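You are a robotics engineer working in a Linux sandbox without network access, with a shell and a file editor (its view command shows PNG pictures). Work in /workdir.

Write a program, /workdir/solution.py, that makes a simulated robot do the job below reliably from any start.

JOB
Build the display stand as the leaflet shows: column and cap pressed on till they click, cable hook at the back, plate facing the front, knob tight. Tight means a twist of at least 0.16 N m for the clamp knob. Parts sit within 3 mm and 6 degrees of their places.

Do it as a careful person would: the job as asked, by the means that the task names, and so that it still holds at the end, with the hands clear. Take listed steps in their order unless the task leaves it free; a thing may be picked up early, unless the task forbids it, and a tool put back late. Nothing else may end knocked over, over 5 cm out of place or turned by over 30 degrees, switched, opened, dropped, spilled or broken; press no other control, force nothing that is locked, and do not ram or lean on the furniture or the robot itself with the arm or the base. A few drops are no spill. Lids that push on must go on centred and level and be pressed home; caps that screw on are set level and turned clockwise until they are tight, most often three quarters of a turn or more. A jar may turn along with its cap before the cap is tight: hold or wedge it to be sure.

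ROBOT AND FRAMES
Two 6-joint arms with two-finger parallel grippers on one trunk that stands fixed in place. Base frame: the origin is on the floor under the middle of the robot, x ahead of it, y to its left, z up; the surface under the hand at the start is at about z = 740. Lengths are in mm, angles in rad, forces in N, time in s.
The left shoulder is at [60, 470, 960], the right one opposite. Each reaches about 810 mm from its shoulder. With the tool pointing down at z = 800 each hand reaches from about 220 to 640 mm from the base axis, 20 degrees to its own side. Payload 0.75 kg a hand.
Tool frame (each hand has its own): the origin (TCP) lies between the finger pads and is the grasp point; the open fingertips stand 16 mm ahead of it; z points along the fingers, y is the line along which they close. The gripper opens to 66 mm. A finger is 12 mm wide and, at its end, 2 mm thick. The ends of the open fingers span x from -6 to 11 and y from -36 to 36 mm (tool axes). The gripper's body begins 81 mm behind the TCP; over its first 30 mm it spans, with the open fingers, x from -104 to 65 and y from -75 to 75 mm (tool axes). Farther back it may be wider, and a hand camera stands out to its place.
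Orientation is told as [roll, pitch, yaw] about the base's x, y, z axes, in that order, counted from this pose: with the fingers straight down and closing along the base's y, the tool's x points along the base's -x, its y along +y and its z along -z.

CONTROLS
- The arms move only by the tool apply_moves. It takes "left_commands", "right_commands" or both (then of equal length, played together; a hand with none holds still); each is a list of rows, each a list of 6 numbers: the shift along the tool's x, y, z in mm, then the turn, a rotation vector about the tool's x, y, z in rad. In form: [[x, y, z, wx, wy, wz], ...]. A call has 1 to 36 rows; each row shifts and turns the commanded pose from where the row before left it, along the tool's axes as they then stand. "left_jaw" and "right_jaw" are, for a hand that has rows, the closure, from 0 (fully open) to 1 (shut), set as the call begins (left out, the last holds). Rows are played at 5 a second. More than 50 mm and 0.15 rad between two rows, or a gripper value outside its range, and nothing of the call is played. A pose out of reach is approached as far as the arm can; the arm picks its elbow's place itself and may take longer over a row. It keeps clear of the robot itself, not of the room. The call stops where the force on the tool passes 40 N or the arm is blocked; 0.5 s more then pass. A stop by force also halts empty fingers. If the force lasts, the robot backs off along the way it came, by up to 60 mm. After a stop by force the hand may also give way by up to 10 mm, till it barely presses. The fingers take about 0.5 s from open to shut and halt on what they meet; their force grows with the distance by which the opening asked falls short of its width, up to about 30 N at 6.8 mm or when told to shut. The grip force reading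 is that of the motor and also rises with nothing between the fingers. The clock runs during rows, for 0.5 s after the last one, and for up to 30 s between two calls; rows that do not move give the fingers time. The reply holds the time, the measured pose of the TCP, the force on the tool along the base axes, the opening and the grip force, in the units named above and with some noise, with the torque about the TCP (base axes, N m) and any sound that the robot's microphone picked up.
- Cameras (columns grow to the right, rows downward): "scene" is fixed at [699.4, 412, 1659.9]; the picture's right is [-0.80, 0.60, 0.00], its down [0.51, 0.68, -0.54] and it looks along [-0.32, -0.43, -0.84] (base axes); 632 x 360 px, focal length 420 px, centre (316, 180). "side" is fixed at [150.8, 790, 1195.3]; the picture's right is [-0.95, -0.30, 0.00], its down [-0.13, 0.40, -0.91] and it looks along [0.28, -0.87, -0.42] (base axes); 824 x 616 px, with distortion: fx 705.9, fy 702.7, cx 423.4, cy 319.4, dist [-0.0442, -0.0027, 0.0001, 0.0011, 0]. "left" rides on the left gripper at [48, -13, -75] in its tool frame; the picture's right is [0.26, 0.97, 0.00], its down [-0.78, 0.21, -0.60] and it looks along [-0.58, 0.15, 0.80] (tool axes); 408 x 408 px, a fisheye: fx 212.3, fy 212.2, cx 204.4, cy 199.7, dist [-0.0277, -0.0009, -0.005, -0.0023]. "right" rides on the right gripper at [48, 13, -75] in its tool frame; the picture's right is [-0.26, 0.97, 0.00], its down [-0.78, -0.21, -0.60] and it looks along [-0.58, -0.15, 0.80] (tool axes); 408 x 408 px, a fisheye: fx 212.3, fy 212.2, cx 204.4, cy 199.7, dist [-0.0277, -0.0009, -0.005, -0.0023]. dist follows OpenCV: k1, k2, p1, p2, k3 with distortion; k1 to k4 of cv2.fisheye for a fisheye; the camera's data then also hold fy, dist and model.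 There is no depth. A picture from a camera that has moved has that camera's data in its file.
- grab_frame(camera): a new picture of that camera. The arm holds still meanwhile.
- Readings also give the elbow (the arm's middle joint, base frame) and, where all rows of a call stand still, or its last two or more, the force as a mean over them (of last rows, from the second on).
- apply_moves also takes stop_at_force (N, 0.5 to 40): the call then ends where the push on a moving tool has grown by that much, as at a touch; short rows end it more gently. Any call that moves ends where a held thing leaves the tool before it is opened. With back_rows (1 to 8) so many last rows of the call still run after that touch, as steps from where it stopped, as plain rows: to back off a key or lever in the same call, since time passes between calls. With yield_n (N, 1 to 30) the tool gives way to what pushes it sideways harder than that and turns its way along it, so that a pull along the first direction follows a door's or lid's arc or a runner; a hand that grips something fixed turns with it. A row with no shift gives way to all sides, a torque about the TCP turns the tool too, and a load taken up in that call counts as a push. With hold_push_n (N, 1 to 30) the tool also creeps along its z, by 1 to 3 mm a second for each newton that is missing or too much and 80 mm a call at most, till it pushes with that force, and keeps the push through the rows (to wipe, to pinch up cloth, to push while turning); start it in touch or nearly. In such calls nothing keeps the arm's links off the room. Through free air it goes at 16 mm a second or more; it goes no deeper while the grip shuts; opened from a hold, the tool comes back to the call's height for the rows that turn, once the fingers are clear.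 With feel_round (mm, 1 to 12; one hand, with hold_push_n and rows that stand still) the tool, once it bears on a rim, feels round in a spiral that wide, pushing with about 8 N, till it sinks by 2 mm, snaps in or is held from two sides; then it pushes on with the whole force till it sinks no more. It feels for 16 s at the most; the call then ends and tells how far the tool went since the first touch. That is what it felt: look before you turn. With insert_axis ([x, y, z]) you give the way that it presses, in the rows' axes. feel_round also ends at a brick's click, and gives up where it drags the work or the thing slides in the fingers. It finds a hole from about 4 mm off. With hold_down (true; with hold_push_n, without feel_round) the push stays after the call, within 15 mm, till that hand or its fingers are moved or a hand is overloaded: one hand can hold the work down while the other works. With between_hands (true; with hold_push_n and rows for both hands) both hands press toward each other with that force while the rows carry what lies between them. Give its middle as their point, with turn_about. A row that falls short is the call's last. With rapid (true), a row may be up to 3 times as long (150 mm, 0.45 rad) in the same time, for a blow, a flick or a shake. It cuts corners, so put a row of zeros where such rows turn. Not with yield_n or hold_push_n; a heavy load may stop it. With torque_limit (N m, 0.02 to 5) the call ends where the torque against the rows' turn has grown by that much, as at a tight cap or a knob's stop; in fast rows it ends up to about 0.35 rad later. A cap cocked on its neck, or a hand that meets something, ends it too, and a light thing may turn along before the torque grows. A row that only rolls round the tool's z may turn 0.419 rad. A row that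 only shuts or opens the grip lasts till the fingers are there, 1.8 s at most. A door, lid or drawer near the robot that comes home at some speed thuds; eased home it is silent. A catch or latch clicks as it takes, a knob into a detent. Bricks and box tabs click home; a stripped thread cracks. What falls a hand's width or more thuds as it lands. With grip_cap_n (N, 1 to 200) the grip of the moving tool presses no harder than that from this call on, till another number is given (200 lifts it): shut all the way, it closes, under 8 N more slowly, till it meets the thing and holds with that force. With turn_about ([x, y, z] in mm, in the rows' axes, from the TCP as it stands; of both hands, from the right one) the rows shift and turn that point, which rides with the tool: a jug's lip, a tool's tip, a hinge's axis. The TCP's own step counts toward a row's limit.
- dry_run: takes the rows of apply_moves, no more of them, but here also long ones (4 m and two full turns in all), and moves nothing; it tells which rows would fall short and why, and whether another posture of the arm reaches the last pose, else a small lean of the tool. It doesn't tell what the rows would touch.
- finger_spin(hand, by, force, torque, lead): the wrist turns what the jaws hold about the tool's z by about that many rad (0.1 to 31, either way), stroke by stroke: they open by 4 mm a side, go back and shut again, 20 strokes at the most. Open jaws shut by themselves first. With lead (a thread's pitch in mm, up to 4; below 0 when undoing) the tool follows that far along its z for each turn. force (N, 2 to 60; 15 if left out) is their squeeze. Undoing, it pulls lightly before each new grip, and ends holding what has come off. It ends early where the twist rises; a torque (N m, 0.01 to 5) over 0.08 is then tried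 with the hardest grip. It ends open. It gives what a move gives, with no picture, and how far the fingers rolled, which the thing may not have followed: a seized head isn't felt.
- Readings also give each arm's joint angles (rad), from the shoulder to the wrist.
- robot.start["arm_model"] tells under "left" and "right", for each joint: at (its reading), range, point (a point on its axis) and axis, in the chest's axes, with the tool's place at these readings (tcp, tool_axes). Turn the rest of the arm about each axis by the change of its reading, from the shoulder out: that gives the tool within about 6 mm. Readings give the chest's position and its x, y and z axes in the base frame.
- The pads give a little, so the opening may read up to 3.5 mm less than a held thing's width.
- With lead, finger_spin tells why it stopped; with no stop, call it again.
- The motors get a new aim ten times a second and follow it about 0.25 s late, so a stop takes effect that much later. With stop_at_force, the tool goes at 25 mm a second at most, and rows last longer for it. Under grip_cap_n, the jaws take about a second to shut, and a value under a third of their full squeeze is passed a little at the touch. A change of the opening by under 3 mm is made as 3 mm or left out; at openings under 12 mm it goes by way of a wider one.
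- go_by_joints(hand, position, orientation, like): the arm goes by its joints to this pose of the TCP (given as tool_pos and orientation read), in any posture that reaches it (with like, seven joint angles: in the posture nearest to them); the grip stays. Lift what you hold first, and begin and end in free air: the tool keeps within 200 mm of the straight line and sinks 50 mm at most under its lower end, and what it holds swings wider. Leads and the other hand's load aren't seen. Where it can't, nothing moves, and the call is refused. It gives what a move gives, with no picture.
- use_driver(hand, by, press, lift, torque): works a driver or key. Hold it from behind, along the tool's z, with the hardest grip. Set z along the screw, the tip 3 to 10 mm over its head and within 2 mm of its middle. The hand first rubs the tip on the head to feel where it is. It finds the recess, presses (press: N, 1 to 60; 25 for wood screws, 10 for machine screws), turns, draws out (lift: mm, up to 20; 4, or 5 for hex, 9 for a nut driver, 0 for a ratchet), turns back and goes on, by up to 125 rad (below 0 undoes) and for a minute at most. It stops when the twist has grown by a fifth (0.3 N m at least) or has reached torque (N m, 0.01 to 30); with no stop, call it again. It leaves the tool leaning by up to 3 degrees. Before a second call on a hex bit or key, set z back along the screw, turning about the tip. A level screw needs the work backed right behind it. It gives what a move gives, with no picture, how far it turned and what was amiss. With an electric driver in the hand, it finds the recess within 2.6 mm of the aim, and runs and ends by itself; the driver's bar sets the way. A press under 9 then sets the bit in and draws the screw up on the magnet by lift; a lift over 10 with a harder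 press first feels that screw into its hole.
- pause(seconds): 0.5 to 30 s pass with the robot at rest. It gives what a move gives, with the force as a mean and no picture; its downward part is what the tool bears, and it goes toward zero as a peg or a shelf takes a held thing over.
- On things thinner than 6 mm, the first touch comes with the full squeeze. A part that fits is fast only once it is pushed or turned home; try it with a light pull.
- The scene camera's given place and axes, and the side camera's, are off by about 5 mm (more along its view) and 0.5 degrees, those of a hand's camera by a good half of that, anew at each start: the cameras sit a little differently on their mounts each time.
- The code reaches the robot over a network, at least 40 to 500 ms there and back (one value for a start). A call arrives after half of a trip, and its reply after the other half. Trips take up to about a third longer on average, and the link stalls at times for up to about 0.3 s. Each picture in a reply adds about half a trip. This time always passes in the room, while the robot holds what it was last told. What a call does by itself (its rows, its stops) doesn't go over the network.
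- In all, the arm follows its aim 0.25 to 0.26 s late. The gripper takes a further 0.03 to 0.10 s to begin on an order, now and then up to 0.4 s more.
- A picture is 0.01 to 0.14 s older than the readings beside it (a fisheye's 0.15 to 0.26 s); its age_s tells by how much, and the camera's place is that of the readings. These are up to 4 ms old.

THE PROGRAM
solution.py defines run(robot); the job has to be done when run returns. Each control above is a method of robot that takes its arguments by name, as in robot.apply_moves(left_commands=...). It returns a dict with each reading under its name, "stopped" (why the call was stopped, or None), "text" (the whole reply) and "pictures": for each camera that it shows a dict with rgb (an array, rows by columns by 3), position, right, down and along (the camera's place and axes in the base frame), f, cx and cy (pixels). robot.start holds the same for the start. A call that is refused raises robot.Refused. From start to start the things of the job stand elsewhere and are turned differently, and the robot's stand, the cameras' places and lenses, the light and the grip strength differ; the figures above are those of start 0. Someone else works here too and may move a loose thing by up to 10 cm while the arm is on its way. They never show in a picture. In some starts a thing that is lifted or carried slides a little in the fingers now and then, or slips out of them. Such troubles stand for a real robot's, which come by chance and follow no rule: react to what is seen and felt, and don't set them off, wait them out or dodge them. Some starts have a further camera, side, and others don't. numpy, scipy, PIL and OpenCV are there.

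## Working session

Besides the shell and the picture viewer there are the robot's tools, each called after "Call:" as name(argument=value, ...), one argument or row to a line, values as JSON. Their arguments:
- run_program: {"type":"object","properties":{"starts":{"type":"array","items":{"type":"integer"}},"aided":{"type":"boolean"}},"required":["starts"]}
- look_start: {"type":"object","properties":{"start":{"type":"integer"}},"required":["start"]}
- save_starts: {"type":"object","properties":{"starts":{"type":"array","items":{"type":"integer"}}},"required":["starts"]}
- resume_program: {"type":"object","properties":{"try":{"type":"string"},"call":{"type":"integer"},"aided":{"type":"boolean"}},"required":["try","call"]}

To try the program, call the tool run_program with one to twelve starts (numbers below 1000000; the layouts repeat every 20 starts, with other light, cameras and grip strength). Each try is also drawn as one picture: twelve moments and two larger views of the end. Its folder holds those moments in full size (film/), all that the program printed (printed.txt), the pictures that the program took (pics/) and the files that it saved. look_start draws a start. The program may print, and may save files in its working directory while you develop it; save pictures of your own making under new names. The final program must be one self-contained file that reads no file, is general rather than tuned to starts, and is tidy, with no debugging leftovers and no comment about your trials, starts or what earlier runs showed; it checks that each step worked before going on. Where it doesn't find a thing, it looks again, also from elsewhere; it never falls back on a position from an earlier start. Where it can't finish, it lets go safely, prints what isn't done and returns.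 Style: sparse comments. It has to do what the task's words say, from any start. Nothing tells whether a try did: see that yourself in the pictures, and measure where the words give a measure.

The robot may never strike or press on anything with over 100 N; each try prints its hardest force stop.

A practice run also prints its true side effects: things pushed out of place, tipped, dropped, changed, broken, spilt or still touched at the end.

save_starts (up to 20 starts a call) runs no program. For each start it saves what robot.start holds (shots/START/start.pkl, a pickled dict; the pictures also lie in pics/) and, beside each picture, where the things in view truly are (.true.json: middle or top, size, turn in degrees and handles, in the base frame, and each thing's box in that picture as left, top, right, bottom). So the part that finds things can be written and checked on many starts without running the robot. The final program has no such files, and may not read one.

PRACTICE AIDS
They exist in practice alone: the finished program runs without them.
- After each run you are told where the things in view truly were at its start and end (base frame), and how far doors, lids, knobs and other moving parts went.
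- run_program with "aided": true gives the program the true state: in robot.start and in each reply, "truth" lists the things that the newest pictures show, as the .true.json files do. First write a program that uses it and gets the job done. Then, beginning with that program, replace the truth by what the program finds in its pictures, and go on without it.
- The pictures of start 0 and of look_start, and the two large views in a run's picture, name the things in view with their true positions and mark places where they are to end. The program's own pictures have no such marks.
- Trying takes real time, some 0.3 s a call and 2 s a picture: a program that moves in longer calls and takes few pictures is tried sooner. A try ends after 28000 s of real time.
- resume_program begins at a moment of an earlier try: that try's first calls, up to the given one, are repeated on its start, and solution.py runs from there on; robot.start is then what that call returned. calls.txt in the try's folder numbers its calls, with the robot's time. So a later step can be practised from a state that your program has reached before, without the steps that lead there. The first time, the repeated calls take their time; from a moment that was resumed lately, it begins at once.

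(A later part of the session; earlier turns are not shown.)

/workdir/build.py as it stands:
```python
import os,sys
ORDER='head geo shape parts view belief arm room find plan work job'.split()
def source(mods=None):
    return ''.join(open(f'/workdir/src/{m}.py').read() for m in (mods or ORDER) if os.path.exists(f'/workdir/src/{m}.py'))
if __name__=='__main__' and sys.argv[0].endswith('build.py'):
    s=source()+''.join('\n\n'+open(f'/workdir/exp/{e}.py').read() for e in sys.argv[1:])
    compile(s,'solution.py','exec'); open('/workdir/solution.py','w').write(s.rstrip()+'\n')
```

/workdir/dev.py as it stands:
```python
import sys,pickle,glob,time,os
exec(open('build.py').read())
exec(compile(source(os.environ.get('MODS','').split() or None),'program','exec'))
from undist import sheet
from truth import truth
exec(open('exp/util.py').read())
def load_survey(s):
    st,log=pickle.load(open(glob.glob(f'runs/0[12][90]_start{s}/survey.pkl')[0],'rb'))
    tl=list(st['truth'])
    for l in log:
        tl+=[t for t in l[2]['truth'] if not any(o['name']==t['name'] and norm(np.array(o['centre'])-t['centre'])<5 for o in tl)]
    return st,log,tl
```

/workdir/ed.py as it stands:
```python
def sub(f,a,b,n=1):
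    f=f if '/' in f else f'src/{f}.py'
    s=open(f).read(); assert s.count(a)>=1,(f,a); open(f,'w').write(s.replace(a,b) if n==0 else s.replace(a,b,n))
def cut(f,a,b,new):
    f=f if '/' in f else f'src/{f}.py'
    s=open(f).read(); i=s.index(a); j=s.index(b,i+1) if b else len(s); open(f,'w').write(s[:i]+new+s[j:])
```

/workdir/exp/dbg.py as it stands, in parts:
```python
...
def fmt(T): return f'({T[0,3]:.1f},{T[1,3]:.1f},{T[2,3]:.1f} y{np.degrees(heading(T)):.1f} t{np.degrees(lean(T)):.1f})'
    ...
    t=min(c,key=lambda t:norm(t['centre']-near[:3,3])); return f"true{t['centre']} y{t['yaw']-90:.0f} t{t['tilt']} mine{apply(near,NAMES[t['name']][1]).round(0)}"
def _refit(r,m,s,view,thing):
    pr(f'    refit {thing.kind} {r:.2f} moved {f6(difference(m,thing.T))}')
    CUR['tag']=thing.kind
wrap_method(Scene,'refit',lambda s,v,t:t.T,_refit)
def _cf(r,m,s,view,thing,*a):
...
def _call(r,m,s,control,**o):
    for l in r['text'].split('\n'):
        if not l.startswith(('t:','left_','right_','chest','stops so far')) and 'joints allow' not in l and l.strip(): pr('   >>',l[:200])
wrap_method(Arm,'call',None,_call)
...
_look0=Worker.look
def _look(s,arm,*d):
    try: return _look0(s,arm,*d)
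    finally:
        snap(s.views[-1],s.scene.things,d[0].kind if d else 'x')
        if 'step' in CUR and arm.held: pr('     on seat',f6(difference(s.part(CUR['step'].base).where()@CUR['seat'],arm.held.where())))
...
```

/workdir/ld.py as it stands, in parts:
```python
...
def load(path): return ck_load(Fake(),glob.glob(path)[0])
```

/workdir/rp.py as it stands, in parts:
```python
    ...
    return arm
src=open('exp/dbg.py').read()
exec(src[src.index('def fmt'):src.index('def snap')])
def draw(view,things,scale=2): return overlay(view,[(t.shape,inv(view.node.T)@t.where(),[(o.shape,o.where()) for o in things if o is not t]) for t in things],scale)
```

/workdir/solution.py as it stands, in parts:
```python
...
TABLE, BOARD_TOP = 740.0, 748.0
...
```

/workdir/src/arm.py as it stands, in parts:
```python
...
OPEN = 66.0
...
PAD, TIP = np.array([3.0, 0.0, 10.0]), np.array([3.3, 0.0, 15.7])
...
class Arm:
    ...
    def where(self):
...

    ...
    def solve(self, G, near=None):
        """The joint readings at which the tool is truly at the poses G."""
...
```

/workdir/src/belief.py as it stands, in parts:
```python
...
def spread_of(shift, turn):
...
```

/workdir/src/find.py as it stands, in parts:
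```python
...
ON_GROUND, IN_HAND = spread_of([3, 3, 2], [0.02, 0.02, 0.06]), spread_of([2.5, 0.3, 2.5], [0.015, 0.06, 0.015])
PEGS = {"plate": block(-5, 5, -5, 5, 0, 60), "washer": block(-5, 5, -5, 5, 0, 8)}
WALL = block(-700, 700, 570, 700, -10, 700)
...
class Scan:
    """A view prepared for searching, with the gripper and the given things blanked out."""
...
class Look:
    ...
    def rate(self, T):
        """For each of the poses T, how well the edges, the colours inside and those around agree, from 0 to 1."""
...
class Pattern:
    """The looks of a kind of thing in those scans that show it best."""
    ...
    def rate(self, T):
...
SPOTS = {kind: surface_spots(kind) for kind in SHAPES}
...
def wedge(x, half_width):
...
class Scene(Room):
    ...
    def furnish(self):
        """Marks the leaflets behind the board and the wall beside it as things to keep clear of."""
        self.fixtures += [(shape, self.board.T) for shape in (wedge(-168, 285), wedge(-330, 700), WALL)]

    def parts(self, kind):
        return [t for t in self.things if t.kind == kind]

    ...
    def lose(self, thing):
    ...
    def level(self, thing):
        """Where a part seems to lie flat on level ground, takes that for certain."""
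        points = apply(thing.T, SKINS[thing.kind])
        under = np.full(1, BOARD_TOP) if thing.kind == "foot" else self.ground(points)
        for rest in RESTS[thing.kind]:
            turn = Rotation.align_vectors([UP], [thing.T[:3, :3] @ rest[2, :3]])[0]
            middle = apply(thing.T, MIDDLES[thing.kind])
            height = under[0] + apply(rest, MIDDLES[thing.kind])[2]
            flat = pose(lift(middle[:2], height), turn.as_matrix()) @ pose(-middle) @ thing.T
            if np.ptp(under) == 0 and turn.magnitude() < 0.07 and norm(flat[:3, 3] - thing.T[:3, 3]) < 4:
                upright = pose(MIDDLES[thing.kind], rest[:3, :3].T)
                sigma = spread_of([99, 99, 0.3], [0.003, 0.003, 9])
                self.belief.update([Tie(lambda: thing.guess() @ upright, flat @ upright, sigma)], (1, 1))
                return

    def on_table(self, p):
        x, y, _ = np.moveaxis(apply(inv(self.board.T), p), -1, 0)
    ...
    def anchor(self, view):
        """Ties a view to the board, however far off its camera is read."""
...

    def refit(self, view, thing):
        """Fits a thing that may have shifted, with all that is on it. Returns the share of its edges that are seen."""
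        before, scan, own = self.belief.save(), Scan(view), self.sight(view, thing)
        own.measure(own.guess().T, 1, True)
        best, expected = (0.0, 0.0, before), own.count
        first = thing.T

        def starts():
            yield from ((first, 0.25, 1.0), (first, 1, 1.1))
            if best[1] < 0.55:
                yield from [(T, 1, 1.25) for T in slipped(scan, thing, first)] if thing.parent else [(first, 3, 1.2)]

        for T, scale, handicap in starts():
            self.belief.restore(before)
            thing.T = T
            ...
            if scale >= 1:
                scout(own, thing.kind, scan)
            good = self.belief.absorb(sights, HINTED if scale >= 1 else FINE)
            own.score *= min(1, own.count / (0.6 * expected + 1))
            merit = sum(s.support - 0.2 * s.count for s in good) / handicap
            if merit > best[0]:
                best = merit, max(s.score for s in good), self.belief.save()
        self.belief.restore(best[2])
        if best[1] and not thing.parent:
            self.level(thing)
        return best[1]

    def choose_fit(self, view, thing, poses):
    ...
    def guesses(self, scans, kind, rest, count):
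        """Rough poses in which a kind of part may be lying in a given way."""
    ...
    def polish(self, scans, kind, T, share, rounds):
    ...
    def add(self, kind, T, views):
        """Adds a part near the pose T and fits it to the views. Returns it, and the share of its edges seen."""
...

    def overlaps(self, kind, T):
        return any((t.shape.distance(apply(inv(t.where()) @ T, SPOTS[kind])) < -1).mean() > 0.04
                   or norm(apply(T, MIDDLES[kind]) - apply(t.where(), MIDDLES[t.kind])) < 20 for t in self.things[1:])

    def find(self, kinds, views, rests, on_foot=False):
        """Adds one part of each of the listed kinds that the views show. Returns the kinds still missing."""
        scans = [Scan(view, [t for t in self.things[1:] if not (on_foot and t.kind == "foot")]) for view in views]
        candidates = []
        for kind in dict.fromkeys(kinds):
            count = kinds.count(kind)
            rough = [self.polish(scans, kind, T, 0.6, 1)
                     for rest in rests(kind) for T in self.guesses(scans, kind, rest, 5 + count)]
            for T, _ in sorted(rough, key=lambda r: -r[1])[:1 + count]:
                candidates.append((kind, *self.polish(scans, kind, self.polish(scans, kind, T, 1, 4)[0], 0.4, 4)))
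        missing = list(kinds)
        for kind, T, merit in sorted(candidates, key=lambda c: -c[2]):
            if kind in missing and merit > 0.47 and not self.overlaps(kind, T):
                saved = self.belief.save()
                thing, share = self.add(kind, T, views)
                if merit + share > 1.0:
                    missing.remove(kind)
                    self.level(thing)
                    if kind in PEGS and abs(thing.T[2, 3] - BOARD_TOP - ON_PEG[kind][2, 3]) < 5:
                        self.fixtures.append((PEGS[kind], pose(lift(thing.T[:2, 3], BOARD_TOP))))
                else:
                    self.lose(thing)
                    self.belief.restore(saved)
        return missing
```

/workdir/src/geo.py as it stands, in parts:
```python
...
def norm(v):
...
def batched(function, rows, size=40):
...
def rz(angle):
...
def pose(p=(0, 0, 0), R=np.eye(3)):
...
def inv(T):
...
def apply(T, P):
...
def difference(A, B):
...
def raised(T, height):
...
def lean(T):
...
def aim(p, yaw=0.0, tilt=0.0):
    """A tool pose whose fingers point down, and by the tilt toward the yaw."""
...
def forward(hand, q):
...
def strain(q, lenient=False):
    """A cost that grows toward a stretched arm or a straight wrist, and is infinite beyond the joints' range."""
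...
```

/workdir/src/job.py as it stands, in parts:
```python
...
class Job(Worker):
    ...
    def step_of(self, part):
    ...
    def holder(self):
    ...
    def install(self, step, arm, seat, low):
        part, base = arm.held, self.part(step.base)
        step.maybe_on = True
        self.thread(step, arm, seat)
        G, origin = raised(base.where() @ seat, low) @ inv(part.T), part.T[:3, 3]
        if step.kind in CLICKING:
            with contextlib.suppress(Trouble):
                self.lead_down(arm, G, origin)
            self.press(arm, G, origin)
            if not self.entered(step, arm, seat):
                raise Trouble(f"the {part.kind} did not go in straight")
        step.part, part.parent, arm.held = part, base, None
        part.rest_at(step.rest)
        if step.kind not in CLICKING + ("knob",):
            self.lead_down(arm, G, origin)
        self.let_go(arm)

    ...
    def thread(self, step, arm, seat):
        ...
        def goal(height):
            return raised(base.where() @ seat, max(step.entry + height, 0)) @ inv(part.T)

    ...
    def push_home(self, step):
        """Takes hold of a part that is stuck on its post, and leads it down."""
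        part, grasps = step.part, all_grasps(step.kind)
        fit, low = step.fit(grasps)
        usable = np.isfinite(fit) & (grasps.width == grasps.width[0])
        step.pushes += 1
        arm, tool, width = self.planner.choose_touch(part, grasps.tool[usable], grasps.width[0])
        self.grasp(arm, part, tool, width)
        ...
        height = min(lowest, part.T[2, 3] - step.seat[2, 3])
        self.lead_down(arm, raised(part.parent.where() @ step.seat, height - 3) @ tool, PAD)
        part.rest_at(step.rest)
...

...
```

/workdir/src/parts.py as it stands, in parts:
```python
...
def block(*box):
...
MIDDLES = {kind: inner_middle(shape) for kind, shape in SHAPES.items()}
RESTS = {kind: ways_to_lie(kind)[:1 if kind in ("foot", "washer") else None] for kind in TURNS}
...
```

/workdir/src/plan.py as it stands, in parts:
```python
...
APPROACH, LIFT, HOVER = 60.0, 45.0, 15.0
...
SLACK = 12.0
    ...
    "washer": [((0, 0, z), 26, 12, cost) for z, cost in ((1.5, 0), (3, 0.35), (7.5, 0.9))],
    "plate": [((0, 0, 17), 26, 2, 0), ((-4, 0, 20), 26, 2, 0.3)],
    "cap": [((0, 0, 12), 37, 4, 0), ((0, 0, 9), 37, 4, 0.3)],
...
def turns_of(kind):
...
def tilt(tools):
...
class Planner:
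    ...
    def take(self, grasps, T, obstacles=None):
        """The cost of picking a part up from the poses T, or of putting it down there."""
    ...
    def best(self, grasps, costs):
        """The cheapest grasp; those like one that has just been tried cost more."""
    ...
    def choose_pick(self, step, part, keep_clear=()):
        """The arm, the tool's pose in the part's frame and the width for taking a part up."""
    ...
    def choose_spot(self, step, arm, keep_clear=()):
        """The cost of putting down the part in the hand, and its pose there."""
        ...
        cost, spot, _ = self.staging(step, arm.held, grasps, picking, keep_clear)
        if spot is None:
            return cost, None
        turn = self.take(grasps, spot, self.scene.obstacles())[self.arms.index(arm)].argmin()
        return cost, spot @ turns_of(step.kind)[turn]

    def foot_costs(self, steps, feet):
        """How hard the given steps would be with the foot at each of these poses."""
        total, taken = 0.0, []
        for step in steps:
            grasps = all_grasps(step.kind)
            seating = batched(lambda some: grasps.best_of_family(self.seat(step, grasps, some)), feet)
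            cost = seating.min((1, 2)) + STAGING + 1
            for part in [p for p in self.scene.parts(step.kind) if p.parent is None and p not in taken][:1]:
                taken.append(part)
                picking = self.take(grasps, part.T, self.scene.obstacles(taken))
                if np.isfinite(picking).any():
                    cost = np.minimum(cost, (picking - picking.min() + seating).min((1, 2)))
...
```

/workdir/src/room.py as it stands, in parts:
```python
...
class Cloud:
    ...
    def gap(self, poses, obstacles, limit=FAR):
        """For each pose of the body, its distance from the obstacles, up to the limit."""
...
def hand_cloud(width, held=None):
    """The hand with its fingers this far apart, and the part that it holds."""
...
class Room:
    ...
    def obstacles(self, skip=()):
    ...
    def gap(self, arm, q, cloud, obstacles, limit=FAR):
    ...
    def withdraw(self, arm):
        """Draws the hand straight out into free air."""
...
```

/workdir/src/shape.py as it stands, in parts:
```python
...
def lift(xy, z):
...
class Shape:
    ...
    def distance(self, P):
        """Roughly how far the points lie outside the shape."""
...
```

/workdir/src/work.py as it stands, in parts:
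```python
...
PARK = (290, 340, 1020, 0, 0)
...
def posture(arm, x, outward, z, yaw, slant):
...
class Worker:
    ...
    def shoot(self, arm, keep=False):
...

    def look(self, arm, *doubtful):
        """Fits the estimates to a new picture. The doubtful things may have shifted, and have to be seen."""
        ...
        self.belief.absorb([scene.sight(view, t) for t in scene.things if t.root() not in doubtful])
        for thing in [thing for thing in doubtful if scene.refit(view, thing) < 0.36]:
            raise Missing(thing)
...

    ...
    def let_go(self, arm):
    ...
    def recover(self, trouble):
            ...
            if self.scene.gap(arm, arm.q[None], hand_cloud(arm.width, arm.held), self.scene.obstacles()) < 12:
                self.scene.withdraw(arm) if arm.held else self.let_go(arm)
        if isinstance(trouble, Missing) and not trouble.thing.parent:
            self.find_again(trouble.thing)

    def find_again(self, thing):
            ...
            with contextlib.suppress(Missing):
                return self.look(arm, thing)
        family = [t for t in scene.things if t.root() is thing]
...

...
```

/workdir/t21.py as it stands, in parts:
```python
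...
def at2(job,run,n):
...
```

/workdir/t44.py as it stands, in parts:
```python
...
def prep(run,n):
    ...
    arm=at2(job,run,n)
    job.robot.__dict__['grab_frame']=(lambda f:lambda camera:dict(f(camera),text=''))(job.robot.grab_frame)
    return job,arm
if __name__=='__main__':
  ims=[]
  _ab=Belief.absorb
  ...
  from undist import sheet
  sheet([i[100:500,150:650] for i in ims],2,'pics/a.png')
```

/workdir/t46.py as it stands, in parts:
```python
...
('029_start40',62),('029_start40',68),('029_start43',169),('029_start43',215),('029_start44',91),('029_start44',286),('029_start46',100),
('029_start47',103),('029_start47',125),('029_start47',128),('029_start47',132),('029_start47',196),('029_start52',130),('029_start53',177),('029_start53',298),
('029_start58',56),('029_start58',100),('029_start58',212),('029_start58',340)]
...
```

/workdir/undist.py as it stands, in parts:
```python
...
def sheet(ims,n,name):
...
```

```bash
cd /workdir; cat > t47.py <<'E'
exec(open('t44.py').read().split("if __name__=='__main__':\n  ims")[0])
def replay_search(run,ck,last):
    job=load(f'runs/{run}/{ck}'); n0=int(ck.split('_')[1]); V=[]
    for a in job.arms: a.adrift=False
    grabs=[int(l.split()[0]) for l in open(f'runs/{run}/calls.txt') if 'grab_frame' in l]
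    for n in grabs:
        if n0<n<=last:
            arm=at2(job,run,n); arm.width=OPEN
            job.robot.__dict__['grab_frame']=(lambda f:lambda camera:dict(f(camera),text=''))(job.robot.grab_frame)
            arm.partner.angles=posture(arm.partner,*PARK); arm.partner.reading=forward(arm.partner.name,arm.partner.angles)
            if job.scene.anchor(job.shoot(arm,bool(V))): V.append(job.views[-1])
    return job,V
if __name__=='__main__':
    job,V=replay_search('029_start52','ck_0200_boot.pkl',225); sc=job.scene
    print(len(V),[(t.kind,fmt(t.where())) for t in sc.things])
    from undist import sheet
    scans=[Scan(view,[t for t in sc.things[1:] if t.kind!='foot']) for view in V]
    for rest in RESTS['boot']:
        for T in sc.guesses(scans,'boot',rest,6):
            T2,m=sc.polish(scans,'boot',T,0.6,1); print(fmt(T),fmt(T2),round(m,2))
    T=pose([429,-49,762],rz(0))
    T,m=sc.polish(scans,'boot',T,1,6); T,m=sc.polish(scans,'boot',T,.4,4); print('near truth',fmt(T),m,Pattern(scans,'boot',T).rate(T[None]),sc.overlaps('boot',T))
    thing,share=sc.add('boot',T,V); print(fmt(thing.T),share)
    sheet([draw(v,[thing],1) for v in V],4,'pics/a.png')
E
python3 t47.py
```

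```text
12 [('board', '(444.1,-45.7,748.2 y179.2 t0.0)'), ('foot', '(314.8,-48.5,748.1 y4.7 t0.0)'), ('cap', '(338.7,152.3,748.1 y-174.9 t0.0)'), ('knob', '(450.4,-331.1,747.9 y-164.2 t0.0)'), ('clip', '(426.2,163.0,747.7 y4.0 t0.1)'), ('arm', '(313.4,-419.4,740.0 y-27.3 t0.1)'), ('plate', '(527.3,-237.1,786.3 y179.2 t3.1)'), ('spacer', '(311.1,322.6,739.8 y-130.7 t0.0)'), ('spacer', '(450.1,284.9,745.2 y-112.9 t11.6)'), ('washer', '(530.4,-332.6,754.5 y-161.2 t0.3)'), ('column', '(314.8,-48.5,762.1 y4.7 t0.0)')]
(420.7,-50.1,761.9 y-100.8 t0.0) (425.0,-49.5,762.2 y-97.8 t1.7) 0.58
(309.6,-99.6,760.0 y179.2 t0.0) (311.7,-98.7,756.6 y179.6 t5.1) 0.31
(304.8,2.6,760.4 y-160.8 t0.0) (303.7,-2.4,762.4 y-163.0 t3.1) 0.3
(305.0,5.5,760.0 y179.2 t0.0) (306.4,1.7,759.3 y-179.9 t4.3) 0.29
(301.6,5.6,759.5 y-120.8 t0.0) (305.9,2.1,761.9 y-119.7 t3.8) 0.24
(574.3,416.0,740.0 y-140.8 t0.0) (573.1,420.3,740.4 y-140.0 t1.0) 0.31
(310.0,8.5,786.3 y-174.8 t104.2) (309.8,4.8,785.9 y168.9 t104.6) 0.32
(329.6,-99.7,788.5 y-174.8 t104.2) (328.6,-99.1,786.9 y176.0 t104.9) 0.29
(314.3,-97.9,786.7 y-163.2 t104.2) (315.0,-97.0,786.0 y-174.4 t102.1) 0.33
(410.2,34.5,787.5 y92.2 t104.1) (407.5,36.9,786.3 y86.9 t102.5) 0.31
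(611.7,392.0,767.3 y103.9 t104.1) (611.3,391.6,768.6 y101.5 t103.2) 0.34
(421.1,-105.3,788.7 y-93.8 t104.2) (422.6,-105.0,787.2 y-98.6 t106.1) 0.28
(312.1,-99.6,780.2 y7.4 t180.0) (313.3,-100.7,776.7 y7.8 t177.8) 0.29
(304.4,-0.6,780.5 y15.6 t180.0) (306.6,1.6,778.1 y16.2 t176.5) 0.29
(420.9,-44.1,781.7 y-0.8 t180.0) (424.2,-48.4,778.0 y0.9 t174.8) 0.58
(418.9,30.9,781.4 y7.4 t180.0) (416.6,32.0,780.3 y8.8 t176.2) 0.31
(434.9,-116.3,780.6 y-0.8 t180.0) (430.1,-112.1,778.6 y-0.5 t176.7) 0.28
(420.6,-50.4,781.7 y56.5 t180.0) (421.9,-47.9,781.2 y60.4 t176.3) 0.31
near truth (426.6,-48.6,759.7 y-0.7 t2.8) 0.6518358467437751 [[0.67 0.95 0.29]] True
(426.4,-48.3,761.4 y-0.3 t1.2) 0.6526308856284695
```

View /workdir/pics/a.png

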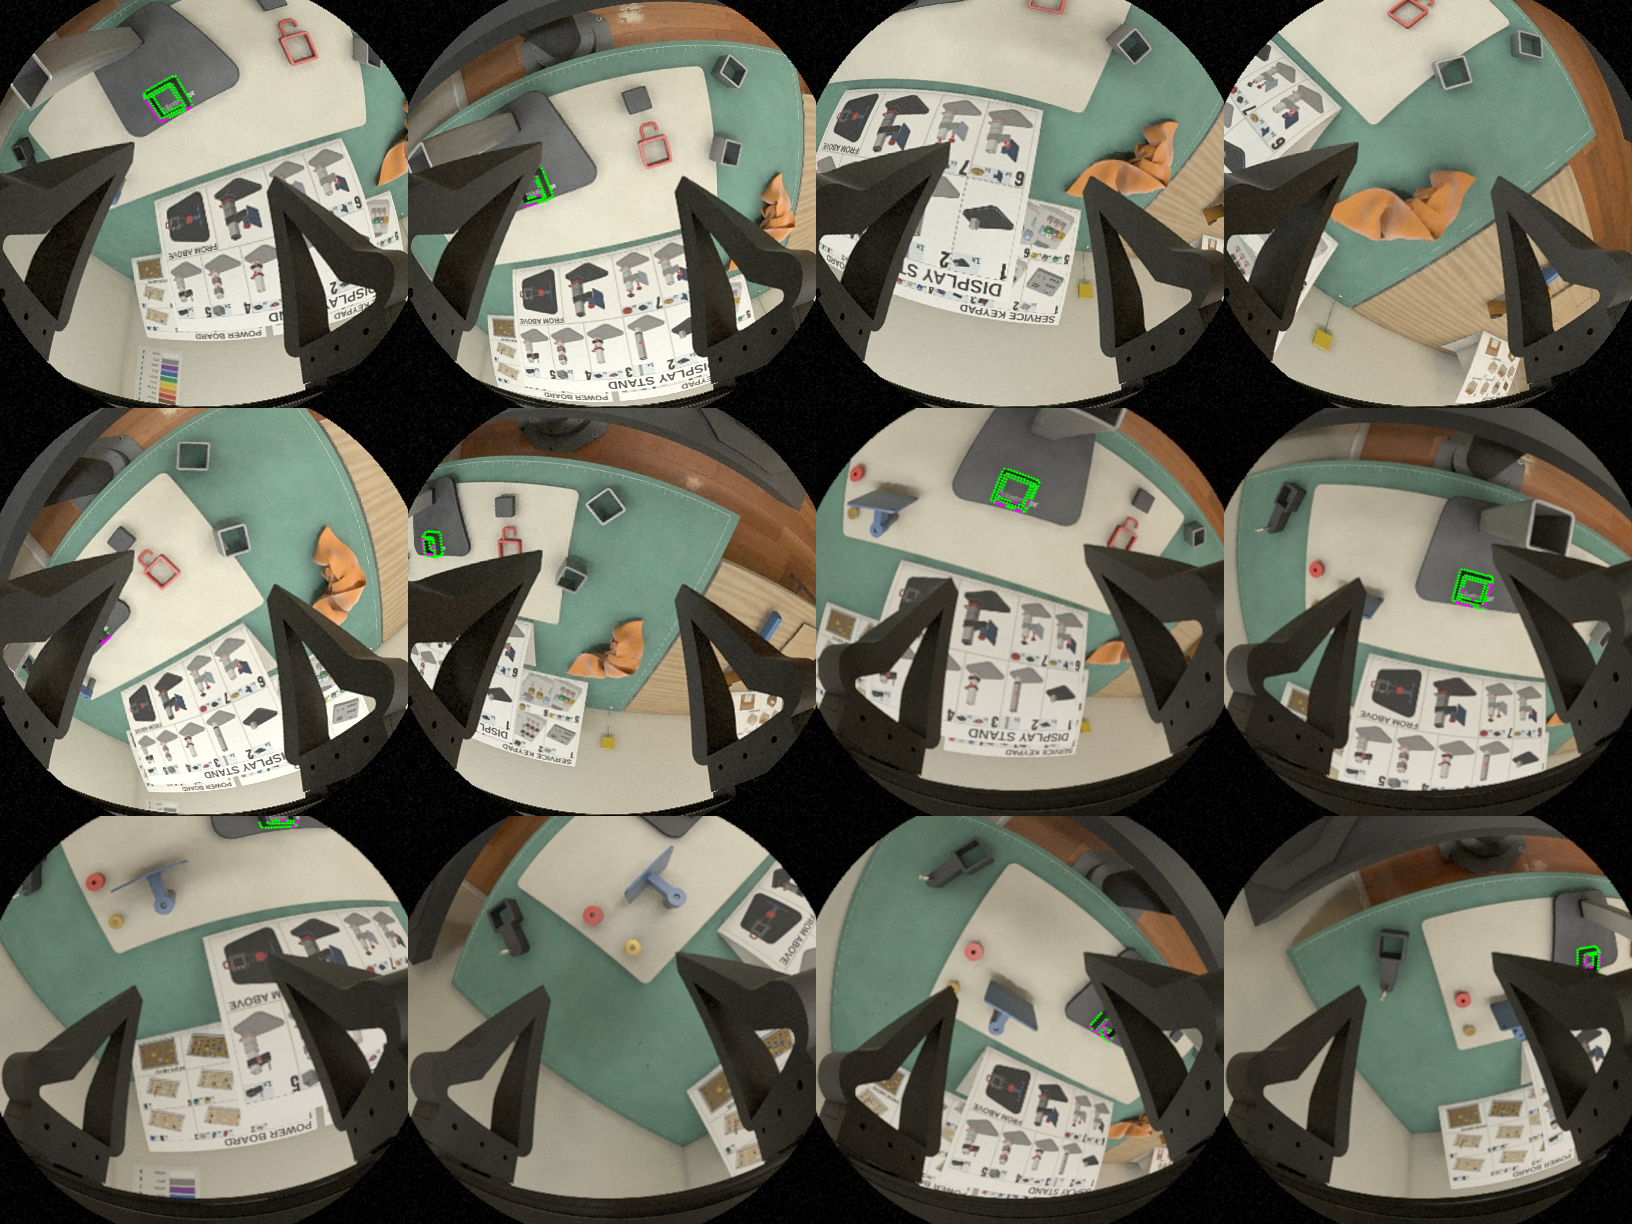

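```bash
cd /workdir; python3 - <<'E'
from ed import *
# overlaps
cut('find','''    def overlaps(self''','''    def find(self''','''    def overlaps(self, kind, T):
        spots, middle = apply(raised(T, 4), SPOTS[kind]), apply(T, MIDDLES[kind])
        return any((t.shape.distance(apply(inv(t.where()), spots)) < -1).mean() > 0.04
                   or norm(middle - apply(t.where(), MIDDLES[t.kind])) < 15 for t in self.things[1:])

''')
# pegs
cut('find','PEGS = {','WALL =','''# The pegs that are part of the board
PEGS = [block(x - r, x + r, y - r, y + r, 0, top) for x, y, r, top in ((-86, 190, 4.5, 60), (-86, 190, 8, 38),
                                                                       (-90, 285, 5, 8))]
''')
cut('find','''                    if kind in PEGS and abs''','''                else:
                    self.lose(thing)''','')
cut('find','''        """Marks the leaflets''','''    def parts(''','''        """Marks the pegs, the leaflets behind the board and the wall beside it as things to keep clear of."""
        self.fixtures += [(shape, self.board.T) for shape in PEGS + [wedge(-168, 285), wedge(-330, 700), WALL]]

''')
sub('plan','''((-4, 0, 20), 26, 2, 0.3)],''','''((-4, 0, 20), 26, 2, 0.3), ((25, 0, 17), 14, 2, 1.0)],''')
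# goal along the post
sub('job','G, origin = raised(base.where() @ seat, low) @ inv(part.T)','G, origin = base.where() @ raised(seat, low) @ inv(part.T)')
sub('job','return raised(base.where() @ seat, max(step.entry + height, 0)) @ inv(part.T)','return base.where() @ raised(seat, max(step.entry + height, 0)) @ inv(part.T)')
sub('job','raised(part.parent.where() @ step.seat, height - 3) @ tool','part.parent.where() @ raised(step.seat, height - 3) @ tool')
# refit
sub('find','def refit(self, view, thing):','def refit(self, view, thing, trust=0.55):')
sub('find','''        best, expected = (0.0, 0.0, before), own.count
        first = thing.T
''','''        best, expected, first = (0.0, 0.0, before), own.count, thing.T
''')
sub('find','if best[1] < 0.55:','if best[1] < trust:')
sub('find','''        if best[1] and not thing.parent:
            self.level(thing)
        return best[1]
''','''        lies_oddly = best[1] and not thing.parent and not self.level(thing)
        return best[1] - 0.1 * (lies_oddly and norm(difference(first, thing.T) * spread_of(1, 50)) > 4)
''')
sub('find','''        """Where a part seems to lie flat on level ground, takes that for certain."""''','''        """Where a part seems to lie flat on level ground, takes that for certain. Returns whether it does."""''')
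sub('find','''flat @ upright, sigma)], (1, 1))
                return
''','''flat @ upright, sigma)], (1, 1))
                return True
        return False
''')
sub('work','''    def look(self, arm, *doubtful):''','''    def look(self, arm, *doubtful, least=0.36):''')
sub('work','scene.refit(view, thing) < 0.36]','scene.refit(view, thing) < least]')
sub('work','return self.look(arm, thing)','return self.look(arm, thing, least=0.5)')
sub('work','''                self.scene.withdraw(arm) if arm.held else self.let_go(arm)
''','''                self.scene.withdraw(arm) if arm.held else self.let_go(arm)
            if arm.held:
                self.scene.refit(self.shoot(arm), arm.held, trust=1.0)
''')
sub('plan','''        if spot is None:
            return cost, None
        turn = self.take(grasps, spot, self.scene.obstacles())[self.arms.index(arm)].argmin()
        return cost, spot @ turns_of(step.kind)[turn]
''','''        if spot is None:
            return 15.0, self.choose_any_spot(arm, keep_clear)
        turn = self.take(grasps, spot, self.scene.obstacles())[self.arms.index(arm)].argmin()
        return cost, spot @ turns_of(step.kind)[turn]

    def choose_any_spot(self, arm, keep_clear):
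        """For a part that sits too crooked in the hand to be laid flat: a pose just over a free bit of the board."""
        scene, part, cloud = self.scene, arm.held, hand_cloud(arm.width + SLACK, arm.held)
        x, y, yaw, slant = scene.random.uniform([-100, -260, -np.pi, -0.3], [100, 260, np.pi, 1.0], (600, 4)).T
        G = aim(apply(scene.board.T, lift(np.c_[x, y], 0)), yaw, slant)
        G = raised(G, BOARD_TOP + 2 - batched(lambda some: apply(some, np.vstack(cloud.points))[..., 2].min(1), G))
        fall = apply(G @ part.T, part.shape.points)[..., 2].min(1) - BOARD_TOP
        costs = strain(arm.solve(G)) + strain(arm.solve(raised(G, LIFT))) + fall / 15 + lean(G @ part.T)
        costs[cloud.gap(G, scene.obstacles([scene.board])[1:] + list(keep_clear)) < 20] = np.inf
        return G[costs.argmin()] @ part.T if np.isfinite(costs.min()) else None
''')
sub('exp/dbg.py',"def _refit(r,m,s,view,thing):","def _refit(r,m,s,view,thing,**k):")
sub('exp/dbg.py',"lambda s,v,t:t.T,_refit","lambda s,v,t,**k:t.T,_refit")
sub('exp/dbg.py',"def _look(s,arm,*d):\n    try: return _look0(s,arm,*d)","def _look(s,arm,*d,**k):\n    try: return _look0(s,arm,*d,**k)")
sub('exp/dbg.py',"'stops so far'))","'stops so far','head pan'))")
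E
cat > t48.py <<'E'
exec(open('t44.py').read().split("if __name__=='__main__':\n  ims")[0])
job=load('runs/029_start51/ck_0228_plate.pkl'); sc=job.scene; sc.fixtures=[]; sc.furnish()
step=job.steps[job.done]; part=job.part('plate')
for i in range(4):
    arm,tool,w=job.planner.choose_pick(step,part); print(arm.name,w,apply(tool,PAD).round(1),np.degrees(tilt(part.T@tool)).round(),arm.solve(part.T@tool))
job=load('runs/029_start40/'+sorted(f.split('/')[-1] for f in glob.glob('runs/029_start40/ck*plate*'))[0]); sc=job.scene; sc.fixtures=[]; sc.furnish()
step=job.steps[job.done]; part=job.part('plate')
for i in range(4):
    arm,tool,w=job.planner.choose_pick(step,part); print(arm.name,w,apply(tool,PAD).round(1),np.degrees(tilt(part.T@tool)).round(),arm.solve(part.T@tool))
job=load(sorted(glob.glob('runs/029_start46/ck*'))[-1]); arm=job.holder()
t=time.time(); c,S=job.planner.choose_spot(job.step_of(arm.held),arm); print(c,fmt(S),np.degrees(tilt(S@inv(arm.held.T))),apply(S,arm.held.shape.points)[:,2].min(),time.time()-t)
E
python3 t48.py; python3 - <<'E'
exec(open('t47.py').read().split("if __name__=='__main__':\n    job,V")[0])
job,V=replay_search('029_start52','ck_0200_boot.pkl',225); sc=job.scene
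print(sc.find(['boot'],V,all_rests,False)); print(sc.find(['boot'],V,all_rests,True),fmt(sc.things[-1].T))
E
```

```text
right 14 [25.  0. 17.] 8.0 [0.46 0.62 1.5  0.   0.93 0.78]
right 14 [25.  0. 17.] 8.0 [0.46 0.62 1.5  0.   0.93 0.78]
right 14 [25.  0. 17.] 0.0 [ 0.43  0.68  1.39  0.1   1.07 -2.45]
right 14 [25.  0. 17.] 0.0 [ 0.43  0.68  1.39  0.1   1.07 -2.45]
right 26 [ 0.  0. 17.] 3.0 [ 0.48  0.73  1.28 -0.02  1.06  0.51]
right 26 [ 0.  0. 17.] 3.0 [ 0.48  0.73  1.28 -0.02  1.06  0.51]
right 26 [ 0.  0. 17.] 3.0 [ 0.49  0.72  1.32 -0.02  1.03 -2.62]
right 26 [-4.  0. 20.] 26.0 [ 0.56  0.57  1.65 -0.42  0.55  0.9 ]
15.0 (375.9,-214.1,767.4 y137.4 t26.9) 48.50778039266783 750.0 2.303929328918457
['boot']
[] (426.1,-48.5,761.9 y-90.4 t0.0)
```

```bash
cd /workdir; (python3 t26.py 20 21 22 23 24 25 26 27 28 29 > o1.txt 2>&1 &  python3 t26.py 30 31 32 33 34 35 36 37 38 39 > o2.txt 2>&1; wait); cat o1.txt o2.txt
```

```text
20 12 [[], [], []] cap:0.4/t0 46s
21 12 [[], [], []] cap:0.2/t0 41s
22 12 [[], [], []] cap:0.5/t0 47s
23 12 [[], [], []] cap:0.6/t0 48s
24 12 [[], [], []] cap:0.3/t0 50s
25 12 [[], [], []] cap:1.2/t0 washer:3.5/t0 49s
26 12 [[], [], []] cap:0.3/t0 49s
27 11 [[], [], []] cap:0.5/t0 spacer:3.5/t11 48s
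28 12 [[], [], []] cap:0.6/t0 48s
29 11 [[], [], []] cap:0.4/t0 44s
peak MB 389.484375
30 12 [[], [], []] cap:0.8/t0 46s
31 12 [[], [], []] cap:0.7/t0 43s
32 12 [[], [], []] cap:0.4/t0 spacer:6.9/t12 44s
33 12 [[], [], []] cap:1.0/t0 spacer:3.1/t15 washer:4.3/t0 48s
34 12 [[], [], []] cap:0.5/t0 column:5.1/t90 washer:3.2/t0 48s
35 12 [[], [], []] cap:0.6/t0 45s
36 12 [[], [], []] cap:0.5/t0 52s
37 12 [[], [], []] cap:0.7/t0 47s
38 12 [[], [], []] cap:0.5/t0 49s
39 11 [[], [], []] cap:1.2/t0 spacer:3.2/t0 washer:3.4/t0 44s
peak MB 368.41796875
```

```bash
cd /workdir; for d in runs/02[89]_start*; do echo "$d $(grep -E "seen on post plate|swivel" $d/printed.txt | sed -E 's/.*seen on post plate [0-9.]+ \(.* y(-?[0-9.]+) t.*\).*true.* y(-?[0-9]+) .*/p\1/; s/.*swivel /S/' | tr '\n' ' ') strokes $(grep -c "roll 4.50" $d/printed.txt)"; done
```

```text
runs/028_start21 p8.7 p-8.9 S11.0 p-5.9 S7.9 p0.5  strokes 11
runs/028_start22 p9.7 p0.4  strokes 9
runs/028_start26  strokes 0
runs/028_start28 p10.1 p-0.2  strokes 9
runs/028_start29  strokes 0
runs/028_start30 p10.2 p2.5  strokes 9
runs/028_start33  strokes 0
runs/028_start34 p11.1 p-0.8  strokes 9
runs/028_start35 p10.6 p4.6 S-3.2 p-1.5  strokes 10
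runs/028_start37 p10.6 p2.6  strokes 10
runs/028_start38  strokes 0
runs/028_start39 p10.3 p2.2  strokes 9
runs/029_start40 p10.3 p-13.0 S14.1 p-3.9 S5.5 p-2.1  strokes 11
runs/029_start43 p9.3 p-8.4 S9.2 p-1.6  strokes 10
runs/029_start44  strokes 0
runs/029_start45 p9.9 p-10.2 S12.0 p0.6  strokes 10
runs/029_start46  strokes 0
runs/029_start47  strokes 0
runs/029_start49 p7.7 p-3.8 S5.2 p-1.8  strokes 10
runs/029_start51 p9.6 p-5.6 S6.4 p-2.5  strokes 10
runs/029_start52  strokes 0
runs/029_start53 p10.0 p-0.1  strokes 9
runs/029_start56 p9.4 p-13.6 S15.5 p1.0  strokes 10
runs/029_start58  strokes 0
```

```bash
cd /workdir; python3 unused.py; awk 'length>120' src/*.py; python3 t46.py 2 5 9 10 11 15 24 | grep -v "^    score" | paste - -; python3 build.py util ck dbg
```

```text
unused true_things
unused local overlay w
unused local overlay c
unused local overlay J
unused arg _refit s
unused arg _refit view
unused arg _cf m
unused arg _call m
unused arg _call s
unused arg _call control
unused arg _anch m
unused arg _anch s
unused arg _anch view
unused arg _surv r
unused arg _surv m
unused arg _rec s
unused arg floor X
unused arg measure spread
unused arg measure fresh
unused var LOG
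unused var SNAP
unused persistent_id
unused persistent_load
undefined set()
2 028_start35 117 boot logged [-0.1 -7.3 -6.2 -23.6 -0.2 0.1]	  -> 0.61 [0.1 0.5 0.0 -0.9 -0.2 0.2]
5 028_start38 63 column logged [34.0 -1.0 2.4 -1.1 -16.6 0.2]	  -> 0.77 [31.7 0.7 -44.1 0.2 -7.1 0.2]
9 029_start43 215 spacer logged [16.9 0.4 16.0 0.2 -87.1 0.6]	  -> 0.56 [-13.9 0.2 18.7 -0.8 89.7 -1.5]
10 029_start44 91 boot logged [-22.7 -0.1 -1.9 0.0 -14.7 -0.0]	  -> 0.46 [0.0 -0.0 -0.1 0.1 0.0 -0.0]
11 029_start44 286 clip logged [8.4 0.0 -11.3 -0.6 -37.2 0.1]	  -> 0.47 [0.4 0.0 0.0 -0.1 -0.1 0.1]
15 029_start47 128 boot logged [-0.7 -14.1 -6.0 14.2 0.3 0.3]	  -> 0.65 [-0.9 -14.2 -6.0 14.1 0.3 0.1]
24 029_start58 340 clip logged [18.6 0.5 -4.7 0.2 18.6 -0.4]	  -> 0.52 [0.2 0.6 -6.4 -0.1 22.8 -0.4]
```

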